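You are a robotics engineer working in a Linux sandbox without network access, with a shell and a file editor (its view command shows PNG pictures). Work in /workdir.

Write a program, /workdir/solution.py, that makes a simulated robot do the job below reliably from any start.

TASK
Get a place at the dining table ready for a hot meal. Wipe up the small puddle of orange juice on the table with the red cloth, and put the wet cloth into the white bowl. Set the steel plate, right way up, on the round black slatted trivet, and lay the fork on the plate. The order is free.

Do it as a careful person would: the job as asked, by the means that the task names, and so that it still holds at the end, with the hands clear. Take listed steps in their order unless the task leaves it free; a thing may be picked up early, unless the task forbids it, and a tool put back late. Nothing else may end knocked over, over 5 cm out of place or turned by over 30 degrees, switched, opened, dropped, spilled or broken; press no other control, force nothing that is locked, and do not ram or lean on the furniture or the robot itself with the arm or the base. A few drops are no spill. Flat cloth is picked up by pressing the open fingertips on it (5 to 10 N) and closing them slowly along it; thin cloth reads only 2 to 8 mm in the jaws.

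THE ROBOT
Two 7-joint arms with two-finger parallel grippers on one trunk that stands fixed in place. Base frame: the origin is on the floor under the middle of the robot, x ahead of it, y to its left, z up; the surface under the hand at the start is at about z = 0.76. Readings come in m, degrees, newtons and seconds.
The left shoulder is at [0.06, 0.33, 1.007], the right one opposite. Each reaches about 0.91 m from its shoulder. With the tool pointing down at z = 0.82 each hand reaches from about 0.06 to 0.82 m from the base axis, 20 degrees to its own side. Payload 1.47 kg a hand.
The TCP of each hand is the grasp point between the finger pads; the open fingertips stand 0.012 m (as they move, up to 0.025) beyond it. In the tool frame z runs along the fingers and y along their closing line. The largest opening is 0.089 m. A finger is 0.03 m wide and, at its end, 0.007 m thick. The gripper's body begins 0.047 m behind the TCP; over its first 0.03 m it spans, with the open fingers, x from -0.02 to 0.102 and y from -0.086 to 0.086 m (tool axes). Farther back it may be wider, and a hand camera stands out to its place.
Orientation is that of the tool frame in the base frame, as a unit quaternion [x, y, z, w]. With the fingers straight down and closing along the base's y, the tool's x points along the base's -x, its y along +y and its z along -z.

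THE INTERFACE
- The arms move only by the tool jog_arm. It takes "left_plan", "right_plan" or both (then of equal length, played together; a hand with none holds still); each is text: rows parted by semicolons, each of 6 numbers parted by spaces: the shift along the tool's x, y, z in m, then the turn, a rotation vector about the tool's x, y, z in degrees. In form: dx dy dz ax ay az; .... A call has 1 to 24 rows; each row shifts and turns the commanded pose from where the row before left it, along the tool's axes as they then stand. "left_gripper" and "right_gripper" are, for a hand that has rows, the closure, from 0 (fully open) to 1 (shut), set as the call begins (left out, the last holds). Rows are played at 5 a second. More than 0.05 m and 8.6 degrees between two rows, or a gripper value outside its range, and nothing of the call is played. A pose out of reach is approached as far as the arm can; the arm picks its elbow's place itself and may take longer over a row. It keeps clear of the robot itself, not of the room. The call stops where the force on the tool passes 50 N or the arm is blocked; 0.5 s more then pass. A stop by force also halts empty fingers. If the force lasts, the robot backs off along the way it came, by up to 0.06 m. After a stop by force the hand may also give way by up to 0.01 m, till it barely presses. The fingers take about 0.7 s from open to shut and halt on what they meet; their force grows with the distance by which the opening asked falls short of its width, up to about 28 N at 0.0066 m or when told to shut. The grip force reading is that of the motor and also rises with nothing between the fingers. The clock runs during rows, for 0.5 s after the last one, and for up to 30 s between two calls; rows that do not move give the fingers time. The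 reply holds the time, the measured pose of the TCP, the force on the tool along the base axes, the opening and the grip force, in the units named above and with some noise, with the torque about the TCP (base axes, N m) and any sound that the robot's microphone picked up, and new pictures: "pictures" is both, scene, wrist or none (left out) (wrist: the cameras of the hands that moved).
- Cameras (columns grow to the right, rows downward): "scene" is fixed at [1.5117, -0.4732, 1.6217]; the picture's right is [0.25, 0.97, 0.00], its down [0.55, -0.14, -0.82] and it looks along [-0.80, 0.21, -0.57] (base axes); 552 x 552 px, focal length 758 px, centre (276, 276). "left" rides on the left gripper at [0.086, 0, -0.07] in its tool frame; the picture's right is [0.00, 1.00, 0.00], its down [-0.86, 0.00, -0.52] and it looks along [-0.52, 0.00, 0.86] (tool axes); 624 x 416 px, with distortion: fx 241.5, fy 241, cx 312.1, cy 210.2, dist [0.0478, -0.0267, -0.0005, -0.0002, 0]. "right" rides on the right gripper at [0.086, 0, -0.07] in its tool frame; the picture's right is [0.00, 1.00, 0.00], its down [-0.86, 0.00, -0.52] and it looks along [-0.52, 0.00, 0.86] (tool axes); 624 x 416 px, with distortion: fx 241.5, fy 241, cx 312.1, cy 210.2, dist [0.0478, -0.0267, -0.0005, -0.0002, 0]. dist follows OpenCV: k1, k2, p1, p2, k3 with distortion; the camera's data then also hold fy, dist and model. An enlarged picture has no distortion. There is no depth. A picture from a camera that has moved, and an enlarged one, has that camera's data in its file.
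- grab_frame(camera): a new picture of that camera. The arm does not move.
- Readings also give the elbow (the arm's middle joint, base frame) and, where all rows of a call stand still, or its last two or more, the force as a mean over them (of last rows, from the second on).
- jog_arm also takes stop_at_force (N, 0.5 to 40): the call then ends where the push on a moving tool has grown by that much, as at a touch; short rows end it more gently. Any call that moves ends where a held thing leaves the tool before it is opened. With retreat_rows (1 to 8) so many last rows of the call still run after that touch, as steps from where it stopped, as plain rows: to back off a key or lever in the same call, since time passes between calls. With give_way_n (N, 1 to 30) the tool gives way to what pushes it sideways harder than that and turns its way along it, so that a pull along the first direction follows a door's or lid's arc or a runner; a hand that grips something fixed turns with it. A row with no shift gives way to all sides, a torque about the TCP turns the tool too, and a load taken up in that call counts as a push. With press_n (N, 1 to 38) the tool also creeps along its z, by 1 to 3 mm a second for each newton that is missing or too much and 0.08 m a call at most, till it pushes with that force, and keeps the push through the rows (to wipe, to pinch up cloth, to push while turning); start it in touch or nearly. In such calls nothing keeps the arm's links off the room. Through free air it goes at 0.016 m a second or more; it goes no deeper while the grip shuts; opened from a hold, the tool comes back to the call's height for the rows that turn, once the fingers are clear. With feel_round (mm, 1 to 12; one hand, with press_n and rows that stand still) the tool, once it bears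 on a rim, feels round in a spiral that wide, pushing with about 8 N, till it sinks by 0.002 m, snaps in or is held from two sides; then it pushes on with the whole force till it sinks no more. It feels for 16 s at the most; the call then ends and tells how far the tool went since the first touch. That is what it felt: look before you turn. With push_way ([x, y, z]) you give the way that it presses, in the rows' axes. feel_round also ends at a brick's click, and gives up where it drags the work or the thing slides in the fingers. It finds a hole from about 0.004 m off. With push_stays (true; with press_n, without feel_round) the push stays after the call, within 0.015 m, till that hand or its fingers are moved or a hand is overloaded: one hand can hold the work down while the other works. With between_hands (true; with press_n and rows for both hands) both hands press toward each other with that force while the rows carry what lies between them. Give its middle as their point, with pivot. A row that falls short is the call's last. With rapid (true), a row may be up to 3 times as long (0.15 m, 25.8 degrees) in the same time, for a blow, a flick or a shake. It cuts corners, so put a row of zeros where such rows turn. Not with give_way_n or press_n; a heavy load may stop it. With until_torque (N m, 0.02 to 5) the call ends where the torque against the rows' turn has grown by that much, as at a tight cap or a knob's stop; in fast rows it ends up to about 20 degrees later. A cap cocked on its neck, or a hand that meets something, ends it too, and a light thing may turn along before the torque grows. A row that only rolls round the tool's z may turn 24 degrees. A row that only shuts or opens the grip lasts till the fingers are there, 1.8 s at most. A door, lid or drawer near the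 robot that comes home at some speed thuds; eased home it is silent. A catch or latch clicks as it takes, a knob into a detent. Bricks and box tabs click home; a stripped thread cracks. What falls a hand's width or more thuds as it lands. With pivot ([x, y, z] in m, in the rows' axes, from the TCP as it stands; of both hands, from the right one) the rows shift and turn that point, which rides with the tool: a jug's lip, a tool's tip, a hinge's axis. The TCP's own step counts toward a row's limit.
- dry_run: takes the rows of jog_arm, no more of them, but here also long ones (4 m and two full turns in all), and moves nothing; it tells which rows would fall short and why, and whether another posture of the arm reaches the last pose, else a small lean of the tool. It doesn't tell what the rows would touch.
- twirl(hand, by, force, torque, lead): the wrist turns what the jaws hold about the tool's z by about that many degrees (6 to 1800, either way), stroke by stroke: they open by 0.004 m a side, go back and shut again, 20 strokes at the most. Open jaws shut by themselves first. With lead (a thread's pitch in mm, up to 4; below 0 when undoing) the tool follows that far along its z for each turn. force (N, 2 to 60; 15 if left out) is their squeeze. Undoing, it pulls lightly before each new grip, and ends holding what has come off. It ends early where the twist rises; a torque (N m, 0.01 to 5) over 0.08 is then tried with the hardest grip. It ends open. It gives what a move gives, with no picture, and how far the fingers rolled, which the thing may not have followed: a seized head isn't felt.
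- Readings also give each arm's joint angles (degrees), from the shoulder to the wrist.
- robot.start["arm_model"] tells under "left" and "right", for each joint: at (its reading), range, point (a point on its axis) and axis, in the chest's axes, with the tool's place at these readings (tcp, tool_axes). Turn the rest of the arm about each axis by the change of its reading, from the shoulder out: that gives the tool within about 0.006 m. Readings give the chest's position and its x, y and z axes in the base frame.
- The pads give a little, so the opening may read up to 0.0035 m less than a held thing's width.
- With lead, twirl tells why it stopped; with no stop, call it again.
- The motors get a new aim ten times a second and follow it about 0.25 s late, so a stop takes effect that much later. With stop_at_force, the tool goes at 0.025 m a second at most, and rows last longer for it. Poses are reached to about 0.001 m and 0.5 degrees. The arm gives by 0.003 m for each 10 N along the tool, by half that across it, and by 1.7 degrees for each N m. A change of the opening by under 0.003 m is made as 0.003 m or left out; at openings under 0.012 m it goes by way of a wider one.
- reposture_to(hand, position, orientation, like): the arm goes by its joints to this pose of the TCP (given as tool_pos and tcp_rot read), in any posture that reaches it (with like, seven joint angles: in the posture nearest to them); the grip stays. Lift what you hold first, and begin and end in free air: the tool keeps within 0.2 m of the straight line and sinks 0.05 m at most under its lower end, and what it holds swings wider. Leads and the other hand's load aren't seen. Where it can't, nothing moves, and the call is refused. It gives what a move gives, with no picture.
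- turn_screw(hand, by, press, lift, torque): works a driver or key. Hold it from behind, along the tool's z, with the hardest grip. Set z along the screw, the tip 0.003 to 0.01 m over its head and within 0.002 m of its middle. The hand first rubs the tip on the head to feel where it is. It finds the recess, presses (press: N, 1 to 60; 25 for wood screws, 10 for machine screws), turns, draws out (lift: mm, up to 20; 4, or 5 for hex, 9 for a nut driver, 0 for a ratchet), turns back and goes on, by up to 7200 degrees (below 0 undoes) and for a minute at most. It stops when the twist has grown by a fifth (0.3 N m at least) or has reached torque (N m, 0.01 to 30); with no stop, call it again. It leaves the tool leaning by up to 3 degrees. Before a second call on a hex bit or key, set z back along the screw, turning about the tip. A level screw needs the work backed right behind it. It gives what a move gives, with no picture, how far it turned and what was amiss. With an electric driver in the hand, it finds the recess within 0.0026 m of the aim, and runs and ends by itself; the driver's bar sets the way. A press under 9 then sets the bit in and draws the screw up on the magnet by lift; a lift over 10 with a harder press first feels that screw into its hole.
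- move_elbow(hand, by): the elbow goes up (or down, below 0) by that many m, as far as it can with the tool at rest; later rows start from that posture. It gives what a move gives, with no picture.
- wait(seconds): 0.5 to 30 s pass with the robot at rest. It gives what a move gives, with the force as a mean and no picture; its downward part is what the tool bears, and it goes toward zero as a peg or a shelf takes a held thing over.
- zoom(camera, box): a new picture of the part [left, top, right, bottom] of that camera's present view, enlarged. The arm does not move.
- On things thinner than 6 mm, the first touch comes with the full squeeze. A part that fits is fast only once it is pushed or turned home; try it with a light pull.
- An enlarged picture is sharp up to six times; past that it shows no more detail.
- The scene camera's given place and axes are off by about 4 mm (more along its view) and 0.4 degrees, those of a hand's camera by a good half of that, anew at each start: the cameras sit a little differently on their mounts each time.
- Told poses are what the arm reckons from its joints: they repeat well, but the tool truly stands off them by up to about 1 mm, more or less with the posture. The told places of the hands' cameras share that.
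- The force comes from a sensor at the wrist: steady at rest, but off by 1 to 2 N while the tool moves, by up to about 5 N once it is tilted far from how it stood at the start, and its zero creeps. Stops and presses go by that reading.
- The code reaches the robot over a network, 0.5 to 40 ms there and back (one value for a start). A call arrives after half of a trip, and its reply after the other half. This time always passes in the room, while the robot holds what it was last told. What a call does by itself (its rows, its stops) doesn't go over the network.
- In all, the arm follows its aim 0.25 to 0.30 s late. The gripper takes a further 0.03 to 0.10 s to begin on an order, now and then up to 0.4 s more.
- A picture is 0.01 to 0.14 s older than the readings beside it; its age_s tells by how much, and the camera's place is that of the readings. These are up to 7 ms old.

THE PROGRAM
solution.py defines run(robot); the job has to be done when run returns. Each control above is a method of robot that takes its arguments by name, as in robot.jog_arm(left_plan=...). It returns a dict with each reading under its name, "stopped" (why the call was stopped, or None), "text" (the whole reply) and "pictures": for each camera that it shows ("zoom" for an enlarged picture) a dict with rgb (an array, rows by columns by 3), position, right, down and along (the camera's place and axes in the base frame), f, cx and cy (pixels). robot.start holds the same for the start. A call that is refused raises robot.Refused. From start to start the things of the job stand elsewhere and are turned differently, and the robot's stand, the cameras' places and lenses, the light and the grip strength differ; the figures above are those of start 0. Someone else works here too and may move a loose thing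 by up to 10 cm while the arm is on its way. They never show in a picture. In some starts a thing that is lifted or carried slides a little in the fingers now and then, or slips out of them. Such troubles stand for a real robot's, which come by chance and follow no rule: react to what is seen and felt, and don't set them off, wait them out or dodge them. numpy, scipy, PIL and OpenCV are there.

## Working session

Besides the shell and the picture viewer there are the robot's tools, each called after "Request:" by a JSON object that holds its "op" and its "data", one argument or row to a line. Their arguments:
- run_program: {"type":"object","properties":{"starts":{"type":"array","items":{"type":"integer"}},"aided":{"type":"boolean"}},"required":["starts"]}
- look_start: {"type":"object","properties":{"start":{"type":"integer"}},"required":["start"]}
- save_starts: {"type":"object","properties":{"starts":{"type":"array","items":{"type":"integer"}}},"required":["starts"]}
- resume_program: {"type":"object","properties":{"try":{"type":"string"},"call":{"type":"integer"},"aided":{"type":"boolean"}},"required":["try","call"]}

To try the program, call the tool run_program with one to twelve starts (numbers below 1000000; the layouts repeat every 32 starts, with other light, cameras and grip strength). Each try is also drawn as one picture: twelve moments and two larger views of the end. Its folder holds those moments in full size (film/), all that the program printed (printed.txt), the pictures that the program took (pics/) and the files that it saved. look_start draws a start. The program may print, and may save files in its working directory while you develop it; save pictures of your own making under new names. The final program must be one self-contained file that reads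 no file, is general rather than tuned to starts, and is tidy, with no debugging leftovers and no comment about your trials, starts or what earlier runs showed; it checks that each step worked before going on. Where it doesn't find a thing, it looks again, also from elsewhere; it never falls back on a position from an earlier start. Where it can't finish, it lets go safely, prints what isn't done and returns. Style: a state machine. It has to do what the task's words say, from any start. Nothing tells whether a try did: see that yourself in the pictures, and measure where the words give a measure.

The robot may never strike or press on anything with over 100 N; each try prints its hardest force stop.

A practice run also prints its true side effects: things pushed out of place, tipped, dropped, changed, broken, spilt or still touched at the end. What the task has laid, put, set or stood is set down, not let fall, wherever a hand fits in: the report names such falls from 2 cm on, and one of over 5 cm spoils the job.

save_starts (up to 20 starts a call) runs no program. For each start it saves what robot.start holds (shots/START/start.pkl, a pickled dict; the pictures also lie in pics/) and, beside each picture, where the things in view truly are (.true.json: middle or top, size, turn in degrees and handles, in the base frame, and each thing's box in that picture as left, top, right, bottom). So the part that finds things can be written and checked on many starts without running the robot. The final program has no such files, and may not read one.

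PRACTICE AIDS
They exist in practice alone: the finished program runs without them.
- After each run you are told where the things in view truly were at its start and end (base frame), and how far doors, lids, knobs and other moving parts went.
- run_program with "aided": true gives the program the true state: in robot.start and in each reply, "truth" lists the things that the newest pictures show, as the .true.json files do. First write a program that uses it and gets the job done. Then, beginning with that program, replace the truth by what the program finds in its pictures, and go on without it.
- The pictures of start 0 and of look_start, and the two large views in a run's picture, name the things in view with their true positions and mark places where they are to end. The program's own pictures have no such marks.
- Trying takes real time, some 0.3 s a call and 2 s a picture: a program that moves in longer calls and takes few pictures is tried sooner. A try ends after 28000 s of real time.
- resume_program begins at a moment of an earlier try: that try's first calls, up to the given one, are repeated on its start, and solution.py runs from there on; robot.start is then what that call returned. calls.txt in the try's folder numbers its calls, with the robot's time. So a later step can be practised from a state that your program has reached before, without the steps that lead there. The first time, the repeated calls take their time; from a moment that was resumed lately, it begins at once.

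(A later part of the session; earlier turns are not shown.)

```bash
cd /workdir && cat src/d_fork.py src/e_robot.py
```

```text
# ---------------------------------------------------------------- finding the fork

# The point under its middle, where its tines point, how far they point upward, and how far
# it is rolled onto its side.
Fork = namedtuple("Fork", "centre angle pitch roll")


def find_sticks(view):
    """The centres of straight, narrow things on the bare table about as long as the fork."""
    fine, grid = Grid(*WORK_AREA, 0.0015), Grid(*WORK_AREA, 0.003)
    rgb, seen = view.from_above(fine, TABLE + 0.006)
    ground = cv2.medianBlur(np.clip(rgb * 180, 0, 255).astype(np.uint8), 37) / 180.0
    contrast = np.abs(rgb - ground).max(axis=-1) / (ground.mean(axis=-1) + 0.05)
    usable = seen & is_table(ground)
    odd = usable * np.clip((contrast - 0.04) / 0.10, 0, 1)
    odd, usable = (cv2.resize(m.astype(np.float32), grid.shape[::-1], interpolation=cv2.INTER_AREA)
                   for m in (odd, usable))
    clutter = np.maximum(odd, 0.5 * (1 - usable))
    x, y = (np.indices((91, 91)) - 45) * grid.cell
    score = np.zeros(grid.shape)
    for c, s, _ in map(heading, range(0, 180, 5)):
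        along, across = np.abs(c * x + s * y), np.abs(c * y - s * x)
        body = (along < FORK_HALF) * np.clip((0.0065 - across) / 0.003, 0, 1)
        halo = (along < 0.125) & (across < 0.030) & ((across > 0.018) | (along > 0.105))
        score = np.maximum(score, summed(odd, body / body.sum())
                           - summed(clutter, halo / halo.sum()))
    found = []
    while score.max() > 0.35 and len(found) < 3:
        found.append(at(grid.place(np.unravel_index(np.argmax(score), grid.shape)), TABLE))
        score[grid.distance(found[-1]) < 0.1] = 0
    return found


def fork_bend(along):
    """How far the fork's face stands above the level that it lies on."""
    return np.interp(along, (-FORK_HALF, 0.015, 0.045, 0.065, FORK_HALF),
                     (0.004, 0.009, 0.003, 0.006, 0.020))


def fork_rest(poses, plate):
    """The height and slope at which forks (x, y, angle) come to rest on the table and plate."""
    along = np.linspace(-FORK_HALF, FORK_HALF, 20)
    flat = np.full(len(poses), TABLE), np.zeros(len(poses))
    if plate is None:
        return flat
    middles = (poses[:, :2] - plate[:2]) @ (1, 1j)
    radii = np.abs(middles[:, None] + along * np.exp(1j * np.radians(poses[:, 2:])))
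    dish = plate[2] - np.interp(radii, (PLATE_FOOT, 0.097), (0.023, 0.0))
    props = np.where(radii < PLATE.radius, dish, TABLE) - fork_bend(along) + 0.004
    slopes = (props[:, 10:, None] - props[:, None, :10]) / (along[10:, None] - along[:10])
    heights = (props[:, None, :10] - slopes * along[:10]).reshape(len(poses), -1)
    bearing_pair = np.arange(len(poses)), heights.argmax(axis=1)
    propped = heights[bearing_pair], slopes.reshape(len(poses), -1)[bearing_pair]
    return np.where(radii.min(axis=1) < PLATE.radius - 0.015, propped, flat)


def fork_outlines(poses, plate, roll):
    """The outlines of resting forks (x, y, angle) that are rolled this far onto their side."""
    along = np.r_[np.linspace(FORK_HALF, 0.004 - FORK_HALF, 24), -FORK_HALF]
    width = np.interp(along, (-FORK_HALF, -0.092, -0.04, 0.012, 0.020, 0.040),
                      (0.002, 0.0055, 0.0045, 0.0025, 0.004, 0.011))
    along, across = np.r_[along, along[::-1]], np.r_[width, -width[::-1]]
    section = (across + 1j * (fork_bend(along) - 0.008)) * np.exp(1j * np.radians(roll))
    height, slope = fork_rest(poses, plate)
    side = (along + 1j * (0.008 + section.imag)) * np.exp(1j * np.arctan(slope))[:, None]
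    top = (side.real + 1j * section.real) * np.exp(1j * np.radians(poses[:, 2:]))
    return np.column_stack([poses[:, :2], height])[:, None] + np.dstack([top.real, top.imag, side.imag])


def find_tines(view, near, reach):
    """The places near a point where evenly spaced tines show best, each with their direction."""
    grid = Grid.around(near, reach, 0.0005)
    rgb, seen = view.from_above(grid, near[2])
    level, middle, found = np.log(rgb.mean(axis=-1) + 0.1), (grid.shape[0] / 2,) * 2, []
    for angle in range(0, 180, 6):
        back = cv2.getRotationMatrix2D(middle, angle - 90, 1.0)
        flags = cv2.INTER_LINEAR | cv2.WARP_INVERSE_MAP
        image, usable = (cv2.warpAffine(m, back, grid.shape, flags=flags)
                         for m in (level, seen.astype(np.float32)))
        image = (cv2.GaussianBlur(image, (0, 0), 1.5, sigmaY=1.2)
                 - cv2.GaussianBlur(image, (0, 0), 1.5, sigmaY=5))
        image *= usable / np.sqrt(cv2.blur(image ** 2, (1, 14)) + 0.03 ** 2)
        clarity = np.zeros_like(image)
        for pitch in (13, 14, 15):
            before, after = np.roll(image, pitch, axis=0), np.roll(image, -pitch, axis=0)
            alike = np.minimum(cv2.blur(image * before, (1, 2 * pitch)),
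                               cv2.blur(after * before, (1, 2 * pitch)))
            clarity = np.maximum(clarity, cv2.blur(alike, (40, 1)))
        _, best, _, pixel = cv2.minMaxLoc(clarity)
        found.append((best, at(grid.place((back @ (*pixel, 1))[::-1]), near[2]), angle))
    peaks = []
    for clarity, place, angle in sorted(found, key=lambda peak: -peak[0]):
        if clarity > 0.4 and all(gap(place, other) > 0.03 for other, _ in peaks):
            peaks.append((place, angle))
    return peaks[:3]


def fit_fork(view, places, angle, plate, spread=(0.02, 0.02, 10), roll=0):
    """The fork that fits best within `spread` of these places and this angle, and its score."""
    trials = np.vstack([scattered(np.r_[p[:2], angle], np.array(spread), 3000) for p in places])
    pose, score = fit_outline(view, lambda poses: fork_outlines(poses, plate, roll),
                              trials, np.array([0.002, 0.002, 1.0]))
    (height,), (slope,) = fork_rest(pose[None], plate)
    seen = view.sees(fork_outlines(pose[None], plate, roll)).mean()
    return (Fork(at(pose, height), pose[2], np.degrees(np.arctan(slope)), roll),
            score * min(1.0, seen / 0.7))


def find_fork(view, near, reach, plate):
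    """The fork within `reach` of a point in an enlarged view, told by its tines; or None."""
    by_plate = plate is not None and gap(near, plate) < PLATE.radius + FORK_HALF + reach
    levels = TABLE + np.array((0.01, 0.035, 0.06) if by_plate else (0.01,))
    for place, angle in find_tines(view, at(near, levels.mean()), reach + FORK_HALF):
        ray = place - view.position
        tines = place + np.outer(levels - place[2], ray / ray[2])
        rough, _ = max((fit_fork(view, tines - 0.072 * heading(way), way, plate)
                        for way in (angle, angle + 180)), key=lambda fit: fit[1])
        fork, score = fit_fork(view, [rough.centre], rough.angle, plate)
        debug("fit", view.camera, fork.centre, fork.angle, fork.pitch, score, 1)
        if score > 0.38:
            return fork
    return None


def find_fork_on_side(view, near, plate):
    """A fork on its side, where its tines hide each other, right at a point; or None."""
    fork, score = max((fit_fork(view, [near] * 6, 0.0, plate, (0.03, 0.03, 180), roll)
                       for roll in (95, -95)), key=lambda fit: fit[1])
    debug("on side", view.camera, fork.centre, fork.angle, fork.pitch, score)
    return fork if score > 0.4 else None

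# ---------------------------------------------------------------- moving and looking

class Hand:
    """One arm with its gripper and camera."""

    def __init__(self, rig, side):
        self.rig, self.side = rig, side
        self.model = Kinematics(rig.robot.start, side)
        self.sign = np.sign(self.model.shoulder[1])
        self.caution = 0.0      # narrows the shoulder's limits once the upper arm has met something
        inward = heading(-42 * self.sign)
        self.parked = (at((0.43, 0.38 * self.sign), TABLE + 0.43),
                       tool_axes(0.84 * inward - UP, inward))
        self.parked_balls = self.model.balls(self.model.posture(*self.parked), 0.015)

    def reading(self, name):
        return self.rig.readings[f"{self.side}_{name}"]

    @property
    def pose(self):
        return np.array(self.reading("tool_pos")), Rot.from_quat(self.reading("tcp_rot")).as_matrix()

    @property
    def joints(self):
        return np.radians(self.reading("joint angles"))

    @property
    def opening(self):
        return float(self.reading("gripper_width"))

    @property
    def push_from_below(self):
        return float(self.reading("ft_force")[2])

    def outward(self, point):
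        """The level direction from this arm's shoulder to a point."""
        return unit(at(point[:2] - self.model.shoulder[:2], 0.0))

    def leaning(self, point, lean):
        """Fingers down but leaning away from the shoulder, with the camera on the far side."""
        out, lean = self.outward(point), np.radians(lean)
        return tool_axes(out * np.sin(lean) - UP * np.cos(lean), out)

    def posture(self, p, R):
        q = self.model.posture(p, R)
        return q if q is not None and self.allows(q) else None

    def shoulder_room(self, q):
        """Degrees left before the upper arm, or the housing at its side, comes near a chair."""
        deepest, widest = SHOULDER_LIMITS[self.side]
        swing, lean = np.degrees([-self.sign * q[0], q[1]])
        dip = np.degrees(np.arctan2(np.sin(q[1]) * np.cos(q[0]), np.cos(q[1])))
        return min(deepest - dip - 0.3 * max(swing, 0),
                   widest - swing - 0.3 * max(lean, 0)) - self.caution

    def allows(self, q):
        return self.model.margin(q) > 6 and self.shoulder_room(q) > 0

    def follow(self, poses, q):
        """The postures in which the arm would pass through the poses from q, or None."""
        postures, last = [], self.model.forward(q)[:2]
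        for pose in poses:
            for p, R in between(last, pose, 0.05, 15):
                q = self.model.solve(p, R, q)
                if q is None or not self.allows(q):
                    return None
                postures.append(q)
            last = pose
        return postures

    def jog(self, rows, opening=None, **options):
        """Play rows; returns why they were stopped, or None."""
        if opening is not None:
            options[f"{self.side}_gripper"] = float(np.clip(1 - opening / FULL_OPENING, 0, 1))
        for i in range(0, len(rows), 24):
            plan = "; ".join(" ".join(f"{v:.5f}" for v in row) for row in rows[i:i + 24])
            stopped = self.rig.call("jog_arm", **{f"{self.side}_plan": plan}, **options)["stopped"]
            if stopped and "upper arm" in stopped:
                self.caution += max(0.0, self.shoulder_room(self.joints) + 3)
            if stopped:
                return stopped
        return None

    def rows(self, poses, step):
        rows, last = [], self.pose
        for pose in poses:
            for p, R in between(last, pose, step, min(8.0, 300 * step)):
                swing = Rot.from_matrix(last[1].T @ R).as_rotvec(degrees=True)
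                rows.append(np.r_[last[1].T @ (p - last[0]), swing])
                last = p, R
        return rows

    def go(self, *poses, step=0.035, opening=None, **options):
        """Move through the poses in straight lines; the last one has to be reached."""
        stopped = self.jog(self.rows(poses, step), opening, **options)
        if stopped:
            raise StepFailed(f"the {self.side} arm was {stopped}")
        (p, R), (goal, goal_axes) = self.pose, poses[-1]
        miss = np.linalg.norm(p - goal) + 0.1 * Rot.from_matrix(R.T @ goal_axes).magnitude()
        if miss > (0.04 if "press_n" in options else 0.015):
            raise StepFailed(f"the {self.side} arm fell short of its aim")

    def feel(self, *poses, force, step=0.005, opening=None):
        """Move slowly through the poses until the push reaches `force`; True if it did."""
        stopped = self.jog(self.rows(poses, step), opening, stop_at_force=force)
        if stopped and "as much as was asked" not in stopped:
            raise StepFailed(f"the {self.side} arm was {stopped}")
        return bool(stopped)

    def shift(self, by, **options):
        p, R = self.pose
        self.go((p + by, R), **options)

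    def grip(self, opening, rows=3):
        self.jog([np.zeros(6)] * rows, opening)

    def aloft(self, p, R):
        """A pose at travelling height from which the arm can go straight to the given one."""
        for back in np.arange(0.0, 0.25, 0.04):
            high = at(p - back * self.outward(p), max(p[2], TRAVEL_HEIGHT))
            q = self.posture(high, R)
            if q is not None and self.follow([(p, R)], q):
                return high, q
        return None, None

    def rise(self):
        p, R = self.pose
        if p[2] < TRAVEL_HEIGHT - 0.01:
            high, _ = self.aloft(p, R)
            high = at(p - 0.1 * self.outward(p), TRAVEL_HEIGHT) if high is None else high
            first = at(p + 0.1 * (high - p), max(p[2], TABLE + 0.13))
            self.jog(self.rows([(first, R), (high, R)], 0.035))

    def fly(self, p, R, opening):
        """Take the empty hand to a pose well above the table, from wherever it is."""
        here, axes = self.pose
        near = gap(here, p) < 0.15 and Rot.from_matrix(axes.T @ R).magnitude() < 0.7
        if not (near and here[2] > TABLE + 0.11 and self.follow([(p, R)], self.joints)):
            high, q = self.aloft(p, R)
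            if high is None:
                raise StepFailed(f"the {self.side} arm has no way to its aim")
            self.rise()
            reply = self.rig.call("reposture_to", hand=self.side, position=high.tolist(),
                                  orientation=Rot.from_matrix(R).as_quat().tolist(),
                                  like=np.degrees(q).tolist())
            if reply["stopped"]:
                raise StepFailed(f"the {self.side} arm was {reply['stopped']}")
        self.go((p, R), opening=opening)

    def park(self):
        """Wait high on the arm's own side, with the camera on the table."""
        if np.linalg.norm(self.pose[0] - self.parked[0]) > 0.01:
            self.fly(*self.parked, opening=0.015)

    def travel(self, p, R, opening=None):
        """Go to a pose over the table, once the other hand is out of the way."""
        self.rig.other(self).park()
        self.fly(p, R, opening)

    def viewpoint(self, target, distance):
        """A pose whose camera looks as steeply as it can at a point, clear of the fingers."""
        for lean in (14, 5, 24, -5, 34, -15, 44, 54):
            R = self.leaning(target, lean)
            p = target - distance * (R @ unit([-0.26, 0.0, 0.97])) - R @ CAMERA_PLACE
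            q = self.posture(p, R)
            if q is not None and self.model.margin(q) > 25 and self.aloft(p, R)[0] is not None:
                return p, R
        return None


class Rig:
    """The robot: its two hands, its cameras and its newest readings."""

    def __init__(self, robot):
        self.robot = robot
        self.readings = dict(robot.start)
        self.hands = {side: Hand(self, side) for side in SIDES}

    def call(self, name, **arguments):
        try:
            reply = getattr(self.robot, name)(**arguments)
        except self.robot.Refused as refusal:
            raise StepFailed(f"{name} was refused: {refusal}") from refusal
        self.readings.update(reply)
        return reply

    def other(self, hand):
        return self.hands[SIDES[1 - SIDES.index(hand.side)]]

    def park(self):
        for hand in self.hands.values():
            hand.park()

    def view(self, picture, camera):
        balls = [hand.model.balls(hand.joints, hand.opening, with_camera=side != camera)
                 for side, hand in self.hands.items()]
        return View(picture, camera, np.vstack(balls))

    def look(self, camera):
        return self.view(self.call("grab_frame", camera=camera)["pictures"][camera], camera)

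    def look_all(self):
        return [self.look(camera) for camera in (*SIDES, "scene")]

    def look_closely(self, point, distance):
        """A view from right above a point by the nearer hand that can take one, or None."""
        for hand in sorted(self.hands.values(), key=lambda h: gap(h.model.shoulder, point)):
            pose = hand.viewpoint(point, distance)
            if pose is not None:
                hand.travel(*pose)
                return self.look(hand.side)
        return None

    def zoom(self, wide, point, reach):
        """An enlarged picture of what lies within `reach` of a point of the wide view."""
        half = max(reach / wide.pixel_size(point), 45.0)
        size = np.array(wide.rgb.shape[1::-1])
        half = min(half, size.min() / 2 - 1)
        middle = np.clip(wide.project(point), half, size - half)
        box = [int(v) for v in (*(middle - half), *(middle + half))]
        reply = self.call("zoom", camera=wide.camera, box=box)
        return self.view(reply["pictures"]["zoom"], wide.camera)
```

```bash
cd /workdir && cat src/f_scene.py src/g_plan.py
```

```text
# ---------------------------------------------------------------- what is known of the table

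SEARCH_SPOTS = ((0.60, -0.15), (0.60, 0.12), (0.58, -0.45), (0.84, -0.20), (0.80, 0.10),
                (0.38, -0.15))


class Obstacles:
    """Upright shapes on the table, each as its height and a map of distances to it."""

    def __init__(self, grid, shapes):
        self.grid = grid
        self.maps = [(height, ndimage.distance_transform_edt(~mask) * grid.cell)
                     for mask, height in shapes if mask.any()]

    def distances(self, points):
        cells = tuple(self.grid.cells(points).T)
        return [(height, distance[cells]) for height, distance in self.maps]

    def clearance(self, balls):
        return min(((np.hypot(beside, np.maximum(0, balls[:, 2] - TABLE - height))
                     - balls[:, 3]).min() for height, beside in self.distances(balls)), default=1.0)

    def tallest(self, start, end, radius):
        """The height of the tallest shape within `radius` of a straight way."""
        way = np.linspace(start[:2], end[:2], 20)
        return max((h for h, beside in self.distances(way) if beside.min() < radius), default=0.0)


class Scene:
    """Where the things are.  Round things are given by the centre of their rim."""

    def __init__(self, rig):
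        self.rig = rig
        self.grid = Grid(*WORK_AREA, 0.005)
        self.plate = self.trivet = self.bowl = self.fork = self.cloth = self.puddle = None
        self.plate_slope = np.zeros(2)
        self.fork_hint = self.spill = None
        self.table_dry = self.cloth_in_bowl = False
        self.top = self.clutter = None

    @property
    def plate_on_trivet(self):
        return (self.plate is not None and self.trivet is not None
                and gap(self.plate, self.trivet) < (0.035 if self.fork_on_plate else 0.02))

    @property
    def fork_on_plate(self):
        return (self.plate is not None and self.fork is not None
                and gap(self.fork.centre, self.plate) < 0.05)

    @property
    def cloth_at_bowl(self):
        return (self.bowl is not None and self.cloth is not None
                and gap(self.cloth.centre, self.bowl) < 0.15)

    def survey(self):
        """Find everything anew, looking from more places while something is missing."""
        self.rig.park()
        views = self.rig.look_all()
        self.check_spill(views)
        self.fork = None
        self.take_in(views, views)
        if self.fork is None and self.fork_hint is not None:
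            self.inspect_fork()
        for spot in SEARCH_SPOTS:
            things = self.plate, self.trivet, self.bowl, self.fork, self.cloth, self.spill
            if all(thing is not None for thing in things):
                break
            view = self.rig.look_closely(at(spot, TABLE), 0.35)
            if view is not None:
                views.append(view)
                self.take_in(views, [view])
        self.map_table(views)
        self.check_bowl()

    def take_in(self, views, fresh):
        """Update the places from the views; only the fresh ones can be enlarged."""
        self.find_plate(views)
        self.find_bowl(views)
        grid = Grid(*WORK_AREA, 0.003)
        cloths = filter(None, (find_cloth(view, grid) for view in views))
        self.cloth = max(cloths, key=lambda c: c[1] ** 2 * c[0].area, default=[None])[0]
        if self.spill is None:
            self.spill = self.puddle = find_puddle(views)
        if self.fork is None:
            self.spot_fork(fresh)

    def find_plate(self, views, near=None):
        """Find the plate and the trivet, which may lie partly or wholly under it."""
        rough, score = max((find_round(views, PLATE, lift, near=near) for lift in (0, TRIVET.height)),
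                           key=lambda found: found[1])
        if score < 0.3:
            self.plate = None
            return
        debug("rough plate", rough, score)
        if not self.find_trivet(views, rough) and near is None and self.trivet is not None:
            self.trivet = self.trivet if gap(self.trivet, rough) < 0.2 else None
        rough, self.plate_slope = settle_plate(views, rough, self.trivet)
        self.plate = fit_rim(views, rough, circle(PLATE.radius, self.plate_slope))

    def find_trivet(self, views, plate, near=None):
        views = [view.past(plate, PLATE.radius + 0.01) for view in views]
        rough, score = find_round(views, TRIVET, near=near)
        debug('rough trivet', rough, score)
        if score < 0.33:
            return False
        self.trivet = fit_rim(views, rough, circle(TRIVET.radius))
        return True

    def find_bowl(self, views, near=None):
        others = [(centre, thing.radius) for centre, thing in ((self.plate, PLATE), (self.trivet, TRIVET))
                  if centre is not None]
        rough, score = find_round(views, BOWL, others=others, near=near)
        debug("rough bowl", rough, score)
        self.bowl = fit_rim(views, rough, circle(BOWL.radius)) if score > 0.25 else None

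    def spot_fork(self, views):
        """Enlarge the fork's last place, then whatever looks like cutlery, till tines show."""
        def places():
            if self.fork_hint is not None:
                yield from ((view, self.fork_hint, 0.1) for view in views)
            for view in views:
                yield from ((view, stick, 0.025) for stick in find_sticks(view))

        self.fork = None
        for view, place, reach in places():
            if view.sees(place + circle(0.08)).mean() > 0.7:
                close = self.rig.zoom(view, place, 0.11 + reach)
                self.fork = find_fork(close, place, reach, self.plate)
                if self.fork is not None:
                    self.fork_hint = self.fork.centre
                    return

    def inspect_fork(self):
        """Look from close above at the fork's last place, where it may also lie on its side."""
        view = self.rig.look_closely(self.fork_hint, 0.27)
        if view is None:
            return
        self.spot_fork([view])
        for place in [] if self.fork else [*find_sticks(view), self.plate]:
            if place is not None and gap(place, self.fork_hint) < 0.12:
                self.fork = self.fork or find_fork_on_side(view, place, self.plate)

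    def cloth_unmoved(self, views):
        """Whether the views still show red where the cloth lay."""
        place = self.grid.shrink(self.grid.mask(self.cloth.points), 0.01)
        rgb, seen = map(np.array, zip(*(view.from_above(self.grid, TABLE + 0.012) for view in views)))
        debug("still", share(is_red(rgb), seen & place), [round(share(is_red(r), s & place),2) for r,s in zip(rgb,seen)], (seen&place).sum(axis=(1,2)))
        return not (seen & place).any() or share(is_red(rgb), seen & place) > 0.7

    def check_spill(self, views):
        """Look for juice, enlarged, in those fresh views in which the puddle's place is bare."""
        if self.spill is None:
            return
        place = at(self.spill.centre, TABLE)
        grid = Grid.around(place, 0.15, 0.0015)
        spot, clear = grid.grow(grid.mask(self.spill.points), 0.01), []
        for view in views:
            rgb, seen = view.from_above(grid, TABLE)
            bare = share(seen & (rgb.mean(axis=-1) > 0.5) & ~is_red(rgb), spot)
            debug("bare", view.camera, bare)
            if bare > 0.9:
                clear.append(self.rig.zoom(view, place, 0.15))
        left = [patch for view in clear for patch in find_juice(view, grid, 0.00005)
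                if gap(patch.centre, place) < 0.1]
        if clear:
            self.table_dry = not left
            self.puddle = max(left, key=lambda patch: patch.area, default=self.puddle)

    def check_bowl(self):
        """If the cloth is at the bowl, look from above whether it is all inside."""
        self.cloth_in_bowl = False
        view = self.rig.look_closely(self.bowl, 0.28) if self.cloth_at_bowl else None
        if view is not None:
            grid = Grid.around(self.bowl, 0.2, 0.002)
            rgb, seen = view.from_above(grid, self.bowl[2])
            red = grid.grow(grid.shrink(is_red(rgb) & seen, 0.003), 0.003)
            self.cloth_in_bowl = share(grid.distance(self.bowl) < BOWL.radius + 0.012, red) > 0.9

    def shapes(self):
        """The known things by name: where each stands, and how tall it is."""
        grid, shapes = self.grid, {}
        for thing, centre in (PLATE, self.plate), (TRIVET, self.trivet), (BOWL, self.bowl):
            if centre is not None:
                shapes[thing.name] = grid.distance(centre) < thing.radius, centre[2] - TABLE
        if self.fork is not None:
            line = np.linspace(-0.09, 0.09, 40)[:, None] * heading(self.fork.angle)
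            shapes["fork"] = grid.grow(grid.mask(self.fork.centre + line), 0.01), 0.022
        if self.cloth is not None:
            shapes["cloth"] = grid.mask(self.cloth.points), 0.04
        return shapes

    def map_table(self, views):
        """Outline the table top, and mark what else stands on it."""
        grid = self.grid
        flat = [view.from_above(grid, TABLE) for view in views]
        bare = sum(seen & is_table(rgb) for rgb, seen in flat)
        looks = sum(seen for _, seen in flat)
        top = max(patches((bare > 0) & (2 * bare >= looks), grid, 0.0), key=np.sum)
        hull = cv2.convexHull(cv2.findNonZero(top.astype(np.uint8)))
        self.top = cv2.fillConvexPoly(np.zeros(grid.shape, np.uint8), hull, 1) > 0
        clutter = grid.shrink(self.top, 0.01) & (looks > 0) & (bare == 0)
        known = [mask for mask, _ in self.shapes().values()]
        for mask in known + ([] if self.spill is None else [grid.mask(self.spill.points)]):
            clutter &= ~grid.grow(mask, 0.03)
        self.clutter = grid.grow(grid.shrink(clutter, 0.005), 0.005)

    def obstacles(self, *left_out):
        """What a hand has to avoid; a chair is taken to stand at the edge by the trivet."""
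        shapes = {**self.shapes(), "clutter": (self.clutter, 0.06)}
        if self.trivet is not None:
            off_table = ~self.grid.grow(self.top, 0.02)
            shapes["chair"] = off_table & (self.grid.distance(self.trivet) < 0.27), 0.25
        return Obstacles(self.grid, [s for name, s in shapes.items() if name not in left_out])


# ---------------------------------------------------------------- choosing how to hold things

RIM_OPENING, RIM_GRIP = 0.030, 0.004
RIM_DEPTH = 0.027                       # how far the jaws reach over the plate's rim
PICK_SLOPE, CARRY_SLOPE, SET_SLOPE = 36, 11, 23
FORK_OPENING, CLOTH_OPENING = 0.035, 0.07
FORK_SPOTS = {-0.008: 0.0, -0.04: 1.5, -0.075: 4.0, 0.05: 5.0}   # from its middle: their cost

RimHold = namedtuple("RimHold", "hand azimuth side")
ForkHold = namedtuple("ForkHold", "fork grasp")
ClothHold = namedtuple("ClothHold", "hang")     # how far the cloth may hang below the hand


def cheapest(options, extra_cost):
    """Of (cost, option) pairs, the one for which cost + extra_cost(option) is least."""
    best = np.inf, None
    for cost, option in sorted(options, key=lambda pair: pair[0]):
        if cost >= best[0]:
            break
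        best = min(best, (cost + extra_cost(option), option), key=lambda pair: pair[0])
    return best


def choose(options, extra_cost, purpose):
    cost, option = cheapest(options, extra_cost)
    if cost == np.inf:
        raise StepFailed(f"there is no clear way to {purpose}")
    return option


def risk(hand, poses, obstacles, opening, q=None):
    """A cost for passing near obstacles or joint limits, and the posture at the end.

    Without a posture q to start from, the hand comes to the first pose from above.
    """
    q = hand.aloft(*poses[0])[1] if q is None else q
    postures = None if q is None else hand.follow(poses, q)
    if postures is None:
        return np.inf, None
    model, room = hand.model, 1.0
    gripper = np.vstack([finger_balls(opening), gripper_balls(opening)])
    robot = np.vstack([model.stand_balls(), hand.rig.other(hand).parked_balls])
    for q in postures:
        p, R = model.forward(q)[:2]
        arm = np.vstack([placed(CAMERA_BALLS, p, R), model.link_balls(q)])
        arm = arm[np.linalg.norm(arm[:, :3] - model.shoulder, axis=1) > 0.2]
        body = np.vstack([arm, placed(gripper, p, R)])
        apart = np.linalg.norm(body[:, None, :3] - robot[:, :3], axis=-1) - body[:, 3:] - robot[:, 3]
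        room = min(room, obstacles.clearance(body), apart.min(),
                   (arm[:, 2] - arm[:, 3]).min() - TABLE)
    if room < 0:
        return np.inf, None
    margin = min(min(model.margin(q), 20 + hand.shoulder_room(q)) for q in postures)
    return 100 * max(0, 0.03 - room) + 0.1 * max(0, 28 - margin), postures[-1]


def with_tips_at(point, R, opening):
    """The pose in which the fingers' lowest edge is level with a point between their tips."""
    p = point - tip_reach(opening) * R[:, 2]
    return p + UP * (0.012 * abs(R[2, 0]) + (opening / 2 + 0.007) * abs(R[2, 1])), R


def rim_pose(centre, hold, slope, opening):
    """The pose that has the lower pad under the rim of a level plate, sloping down to it."""
    out, slope = heading(hold.azimuth), np.radians(slope)
    along = -out * np.cos(slope) - UP * np.sin(slope)
    upper = -out * np.sin(slope) + UP * np.cos(slope)
    p = (centre + out * PLATE.radius + along * (RIM_DEPTH - tip_reach(opening))
         + upper * (opening / 2 - 0.002))
    return p, tool_axes(along, hold.side * np.cross(UP, out))


def plate_approach(scene, hold):
    """Hovering, beside the rim, and astride it; the lower tip always stays off the table."""
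    out = heading(hold.azimuth)
    height = scene.plate[2] + PLATE.radius * (scene.plate_slope @ out[:2])
    too_low = max(0.0, TABLE + PLATE.height - height)
    centre = at(scene.plate, height + too_low) - out * (0.003 + too_low)
    astride = rim_pose(centre, hold, PICK_SLOPE, RIM_OPENING)
    beside = moved(astride, 0.04 * out)
    return moved(beside, 0.06 * UP), beside, astride


def plate_delivery(centre, target, hold):
    """Over the target at the plate's present height, set down on it, and drawn back."""
    down = rim_pose(at(target, TABLE + TRIVET.height + PLATE.height), hold, SET_SLOPE, RIM_GRIP)
    over = rim_pose(at(target, centre[2]), hold, CARRY_SLOPE, RIM_GRIP)
    return over, down, moved(down, -0.045 * down[1][:, 2])


def plate_carry_height(scene):
    tallest = scene.obstacles("plate", "chair").tallest(scene.plate, scene.trivet, PLATE.radius)
    return TABLE + tallest + 0.033 + PLATE.height


def plate_turns(hold):
    return [(0.012 * abs(by), hold._replace(azimuth=hold.azimuth + by)) for by in range(-90, 91, 15)]


def plan_plate(scene):
    """Where on the rim to take the plate so that it can also be set down."""
    at_pick, at_place = scene.obstacles("plate", "trivet"), scene.obstacles("plate", "trivet")
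    if gap(scene.plate, scene.trivet) > TRIVET.radius + PLATE_FOOT:
        at_pick = scene.obstacles("plate")
    lifted = at(scene.plate, plate_carry_height(scene))

    def cost(hold):
        poses = [*plate_approach(scene, hold), rim_pose(lifted, hold, CARRY_SLOPE, RIM_GRIP)]
        first, q = risk(hold.hand, poses, at_pick, RIM_OPENING)
        if q is None:
            return np.inf
        return first + cheapest(plate_turns(hold), lambda end: risk(
            hold.hand, plate_delivery(lifted, scene.trivet, end), at_place, RIM_GRIP, q)[0])[0]

    options = []
    for hand, azimuth, side in product(scene.rig.hands.values(), range(0, 360, 12), (1, -1)):
        own_side = heading(azimuth)[1] * hand.sign
        downhill = max(0.0, -scene.plate_slope @ heading(azimuth)[:2])
        options.append((15 * gap(hand.model.shoulder, scene.plate) - own_side + 10 * downhill,
                        RimHold(hand, azimuth, side)))
    return choose(options, cost, "take the plate")


def fork_axes(fork):
    return turn(UP, fork.angle) @ turn((0, -1, 0), fork.pitch)


def carrying(grasp, start, end):
    """The pose that takes a fork, grasped where it lay at the start, to another place."""
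    swing = fork_axes(end) @ fork_axes(start).T
    return moved(turned(grasp, start.centre, swing), end.centre - start.centre)


def fork_grasp(fork, hold):
    """The pose with the open fingertips on both sides of the handle."""
    spot, pitch, roll, flip = hold
    along, across, up = fork_axes(fork).T
    R = turn(along, roll) @ turn(across, pitch) @ tool_axes(-up, flip * along)
    p, _ = with_tips_at(np.zeros(3), fork_axes(fork).T @ R, FORK_OPENING)
    return fork.centre + fork_axes(fork) @ p + spot * along, R


def fork_lift(scene, fork):
    """The fork's way, low over the table, to a place higher than the plate's rim."""
    high = scene.plate[2] + 0.02
    if gap(fork.centre, scene.plate) < PLATE.radius + FORK_HALF and fork.centre[2] > TABLE:
        return [fork._replace(centre=at(fork.centre, max(high, fork.centre[2] + 0.02)), pitch=0)]
    away = unit(at(fork.centre - scene.plate, 0.0))
    beside = scene.plate + (PLATE.radius + FORK_HALF + 0.02) * away
    others = scene.obstacles("plate", "trivet", "fork", "chair")
    low = TABLE + 0.014 + others.tallest(fork.centre, beside, 0.05)
    places = at(fork.centre, low), at(beside, low), at(beside, max(low, high))
    return [fork._replace(centre=place) for place in places]


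def fork_delivery(scene, fork, by):
    """The fork over the plate, turned by an angle, and on it with its tines dipped."""
    angle = fork.angle + by
    middle = scene.plate - 0.013 * heading(angle)
    return (fork._replace(centre=middle + 0.02 * UP, angle=angle, pitch=0),
            fork._replace(centre=middle - 0.017 * UP, angle=angle, pitch=-9))


def fork_turns():
    return [(0.004 * abs(by), by) for by in range(-180, 181, 15)]


def plan_fork(scene):
    """The hand, and how it leans, to take the fork so that it can also be laid on the plate."""
    fork, at_place = scene.fork, scene.obstacles("fork", "plate", "trivet")
    beside_plate = gap(fork.centre, scene.plate) > PLATE.radius + 0.06
    at_pick = scene.obstacles("fork") if beside_plate else at_place
    lift = fork_lift(scene, fork)

    def cost(option):
        hand, grasp = option[0], fork_grasp(fork, option[1])
        poses = [moved(grasp, 0.07 * UP), grasp] + [carrying(grasp, fork, f) for f in lift]
        first, q = risk(hand, poses, at_pick, FORK_OPENING)
        if q is None:
            return np.inf
        return first + cheapest(fork_turns(), lambda by: risk(
            hand, [carrying(grasp, fork, f) for f in fork_delivery(scene, fork, by)],
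            at_place, 0.02, q)[0])[0]

    holds = product(FORK_SPOTS, (0, 12, -12, 24, -24, 34, -34, 44, -44),
                    (0, 7, -7, 13, -13, 22, -22, 32, -32), (1, -1))
    options = [(FORK_SPOTS[hold[0]] + (hold[1] / 30) ** 2 + (hold[2] / 12) ** 4, (hand, hold))
               for hold, hand in product(holds, scene.rig.hands.values())]
    return choose(options, cost, "take the fork")


def plan_cloth(scene, hand):
    """The pose that presses the open fingertips on the cloth, as near its middle as may be."""
    grid, cloth = scene.grid, scene.cloth
    depth = ndimage.distance_transform_edt(grid.mask(cloth.points)) * grid.cell
    inner = grid.place(np.argwhere(depth >= min(0.03, depth.max())))
    in_bowl = scene.bowl is not None and gap(cloth.centre, scene.bowl) < BOWL.radius + 0.03
    obstacles = scene.obstacles("cloth", *["bowl"] * in_bowl)
    options = []
    for nearer, lean in product((0.0, 0.03, 0.06, 0.09), (0, 15, 28, 36, 44, 52)):
        aim = (scene.bowl if in_bowl else cloth.centre)[:2] - nearer * hand.outward(cloth.centre)[:2]
        point = at(inner[np.argmin(np.linalg.norm(inner - aim, axis=1))], TABLE)
        options.append(((nearer / 0.04) ** 2 + (lean / 30) ** 2,
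                        with_tips_at(point, hand.leaning(point, lean), CLOTH_OPENING)))
    return choose(options, lambda grasp: risk(
        hand, [moved(grasp, 0.1 * UP), grasp], obstacles, CLOTH_OPENING)[0], "take the cloth")


def plan_wipe(scene, hand, hang):
    """From above the table beside the puddle, down, and to and fro across it."""
    puddle, obstacles = scene.puddle, scene.obstacles("cloth")
    centre, options = at(puddle.centre, TABLE + 0.005), []
    for by, lean in product(range(0, 360, 45), (10, 22, 34, 44)):
        along = heading(bearing(hand.outward(centre)) + by)
        across = np.cross(UP, along)
        length, width = (np.abs((puddle.points - puddle.centre) @ v[:2]).max() for v in (along, across))
        strokes = [(-1, 0), (1, 0), (1, 1), (-1, 1), (-1, -1), (1, -1), (1, 0), (-1, 0)]
        poses = [with_tips_at(centre + along * a * (length + 0.025) + across * b * 0.7 * width,
                              hand.leaning(centre, lean), 0.0) for a, b in strokes]
        options.append((abs(by - 180) / 200 + (lean / 30) ** 2, [moved(poses[0], hang * UP)] + poses))
    return choose(options, lambda poses: risk(hand, poses, obstacles, 0.01, hand.joints)[0],
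                  "wipe the puddle")


def plan_stow(scene, hand, hang):
    """With the cloth hanging over the bowl, and with the fingertips down in it."""
    obstacles, options = scene.obstacles("cloth", "bowl"), []
    for lean in (0, 10, 20, 30):
        down = with_tips_at(scene.bowl - 0.03 * UP, hand.leaning(scene.bowl, lean), 0.0)
        options.append(((lean / 15) ** 2, (moved(down, (hang + 0.03) * UP), down)))
    return choose(options, lambda poses: risk(hand, poses, obstacles, 0.04, hand.joints)[0],
                  "reach the bowl")
```

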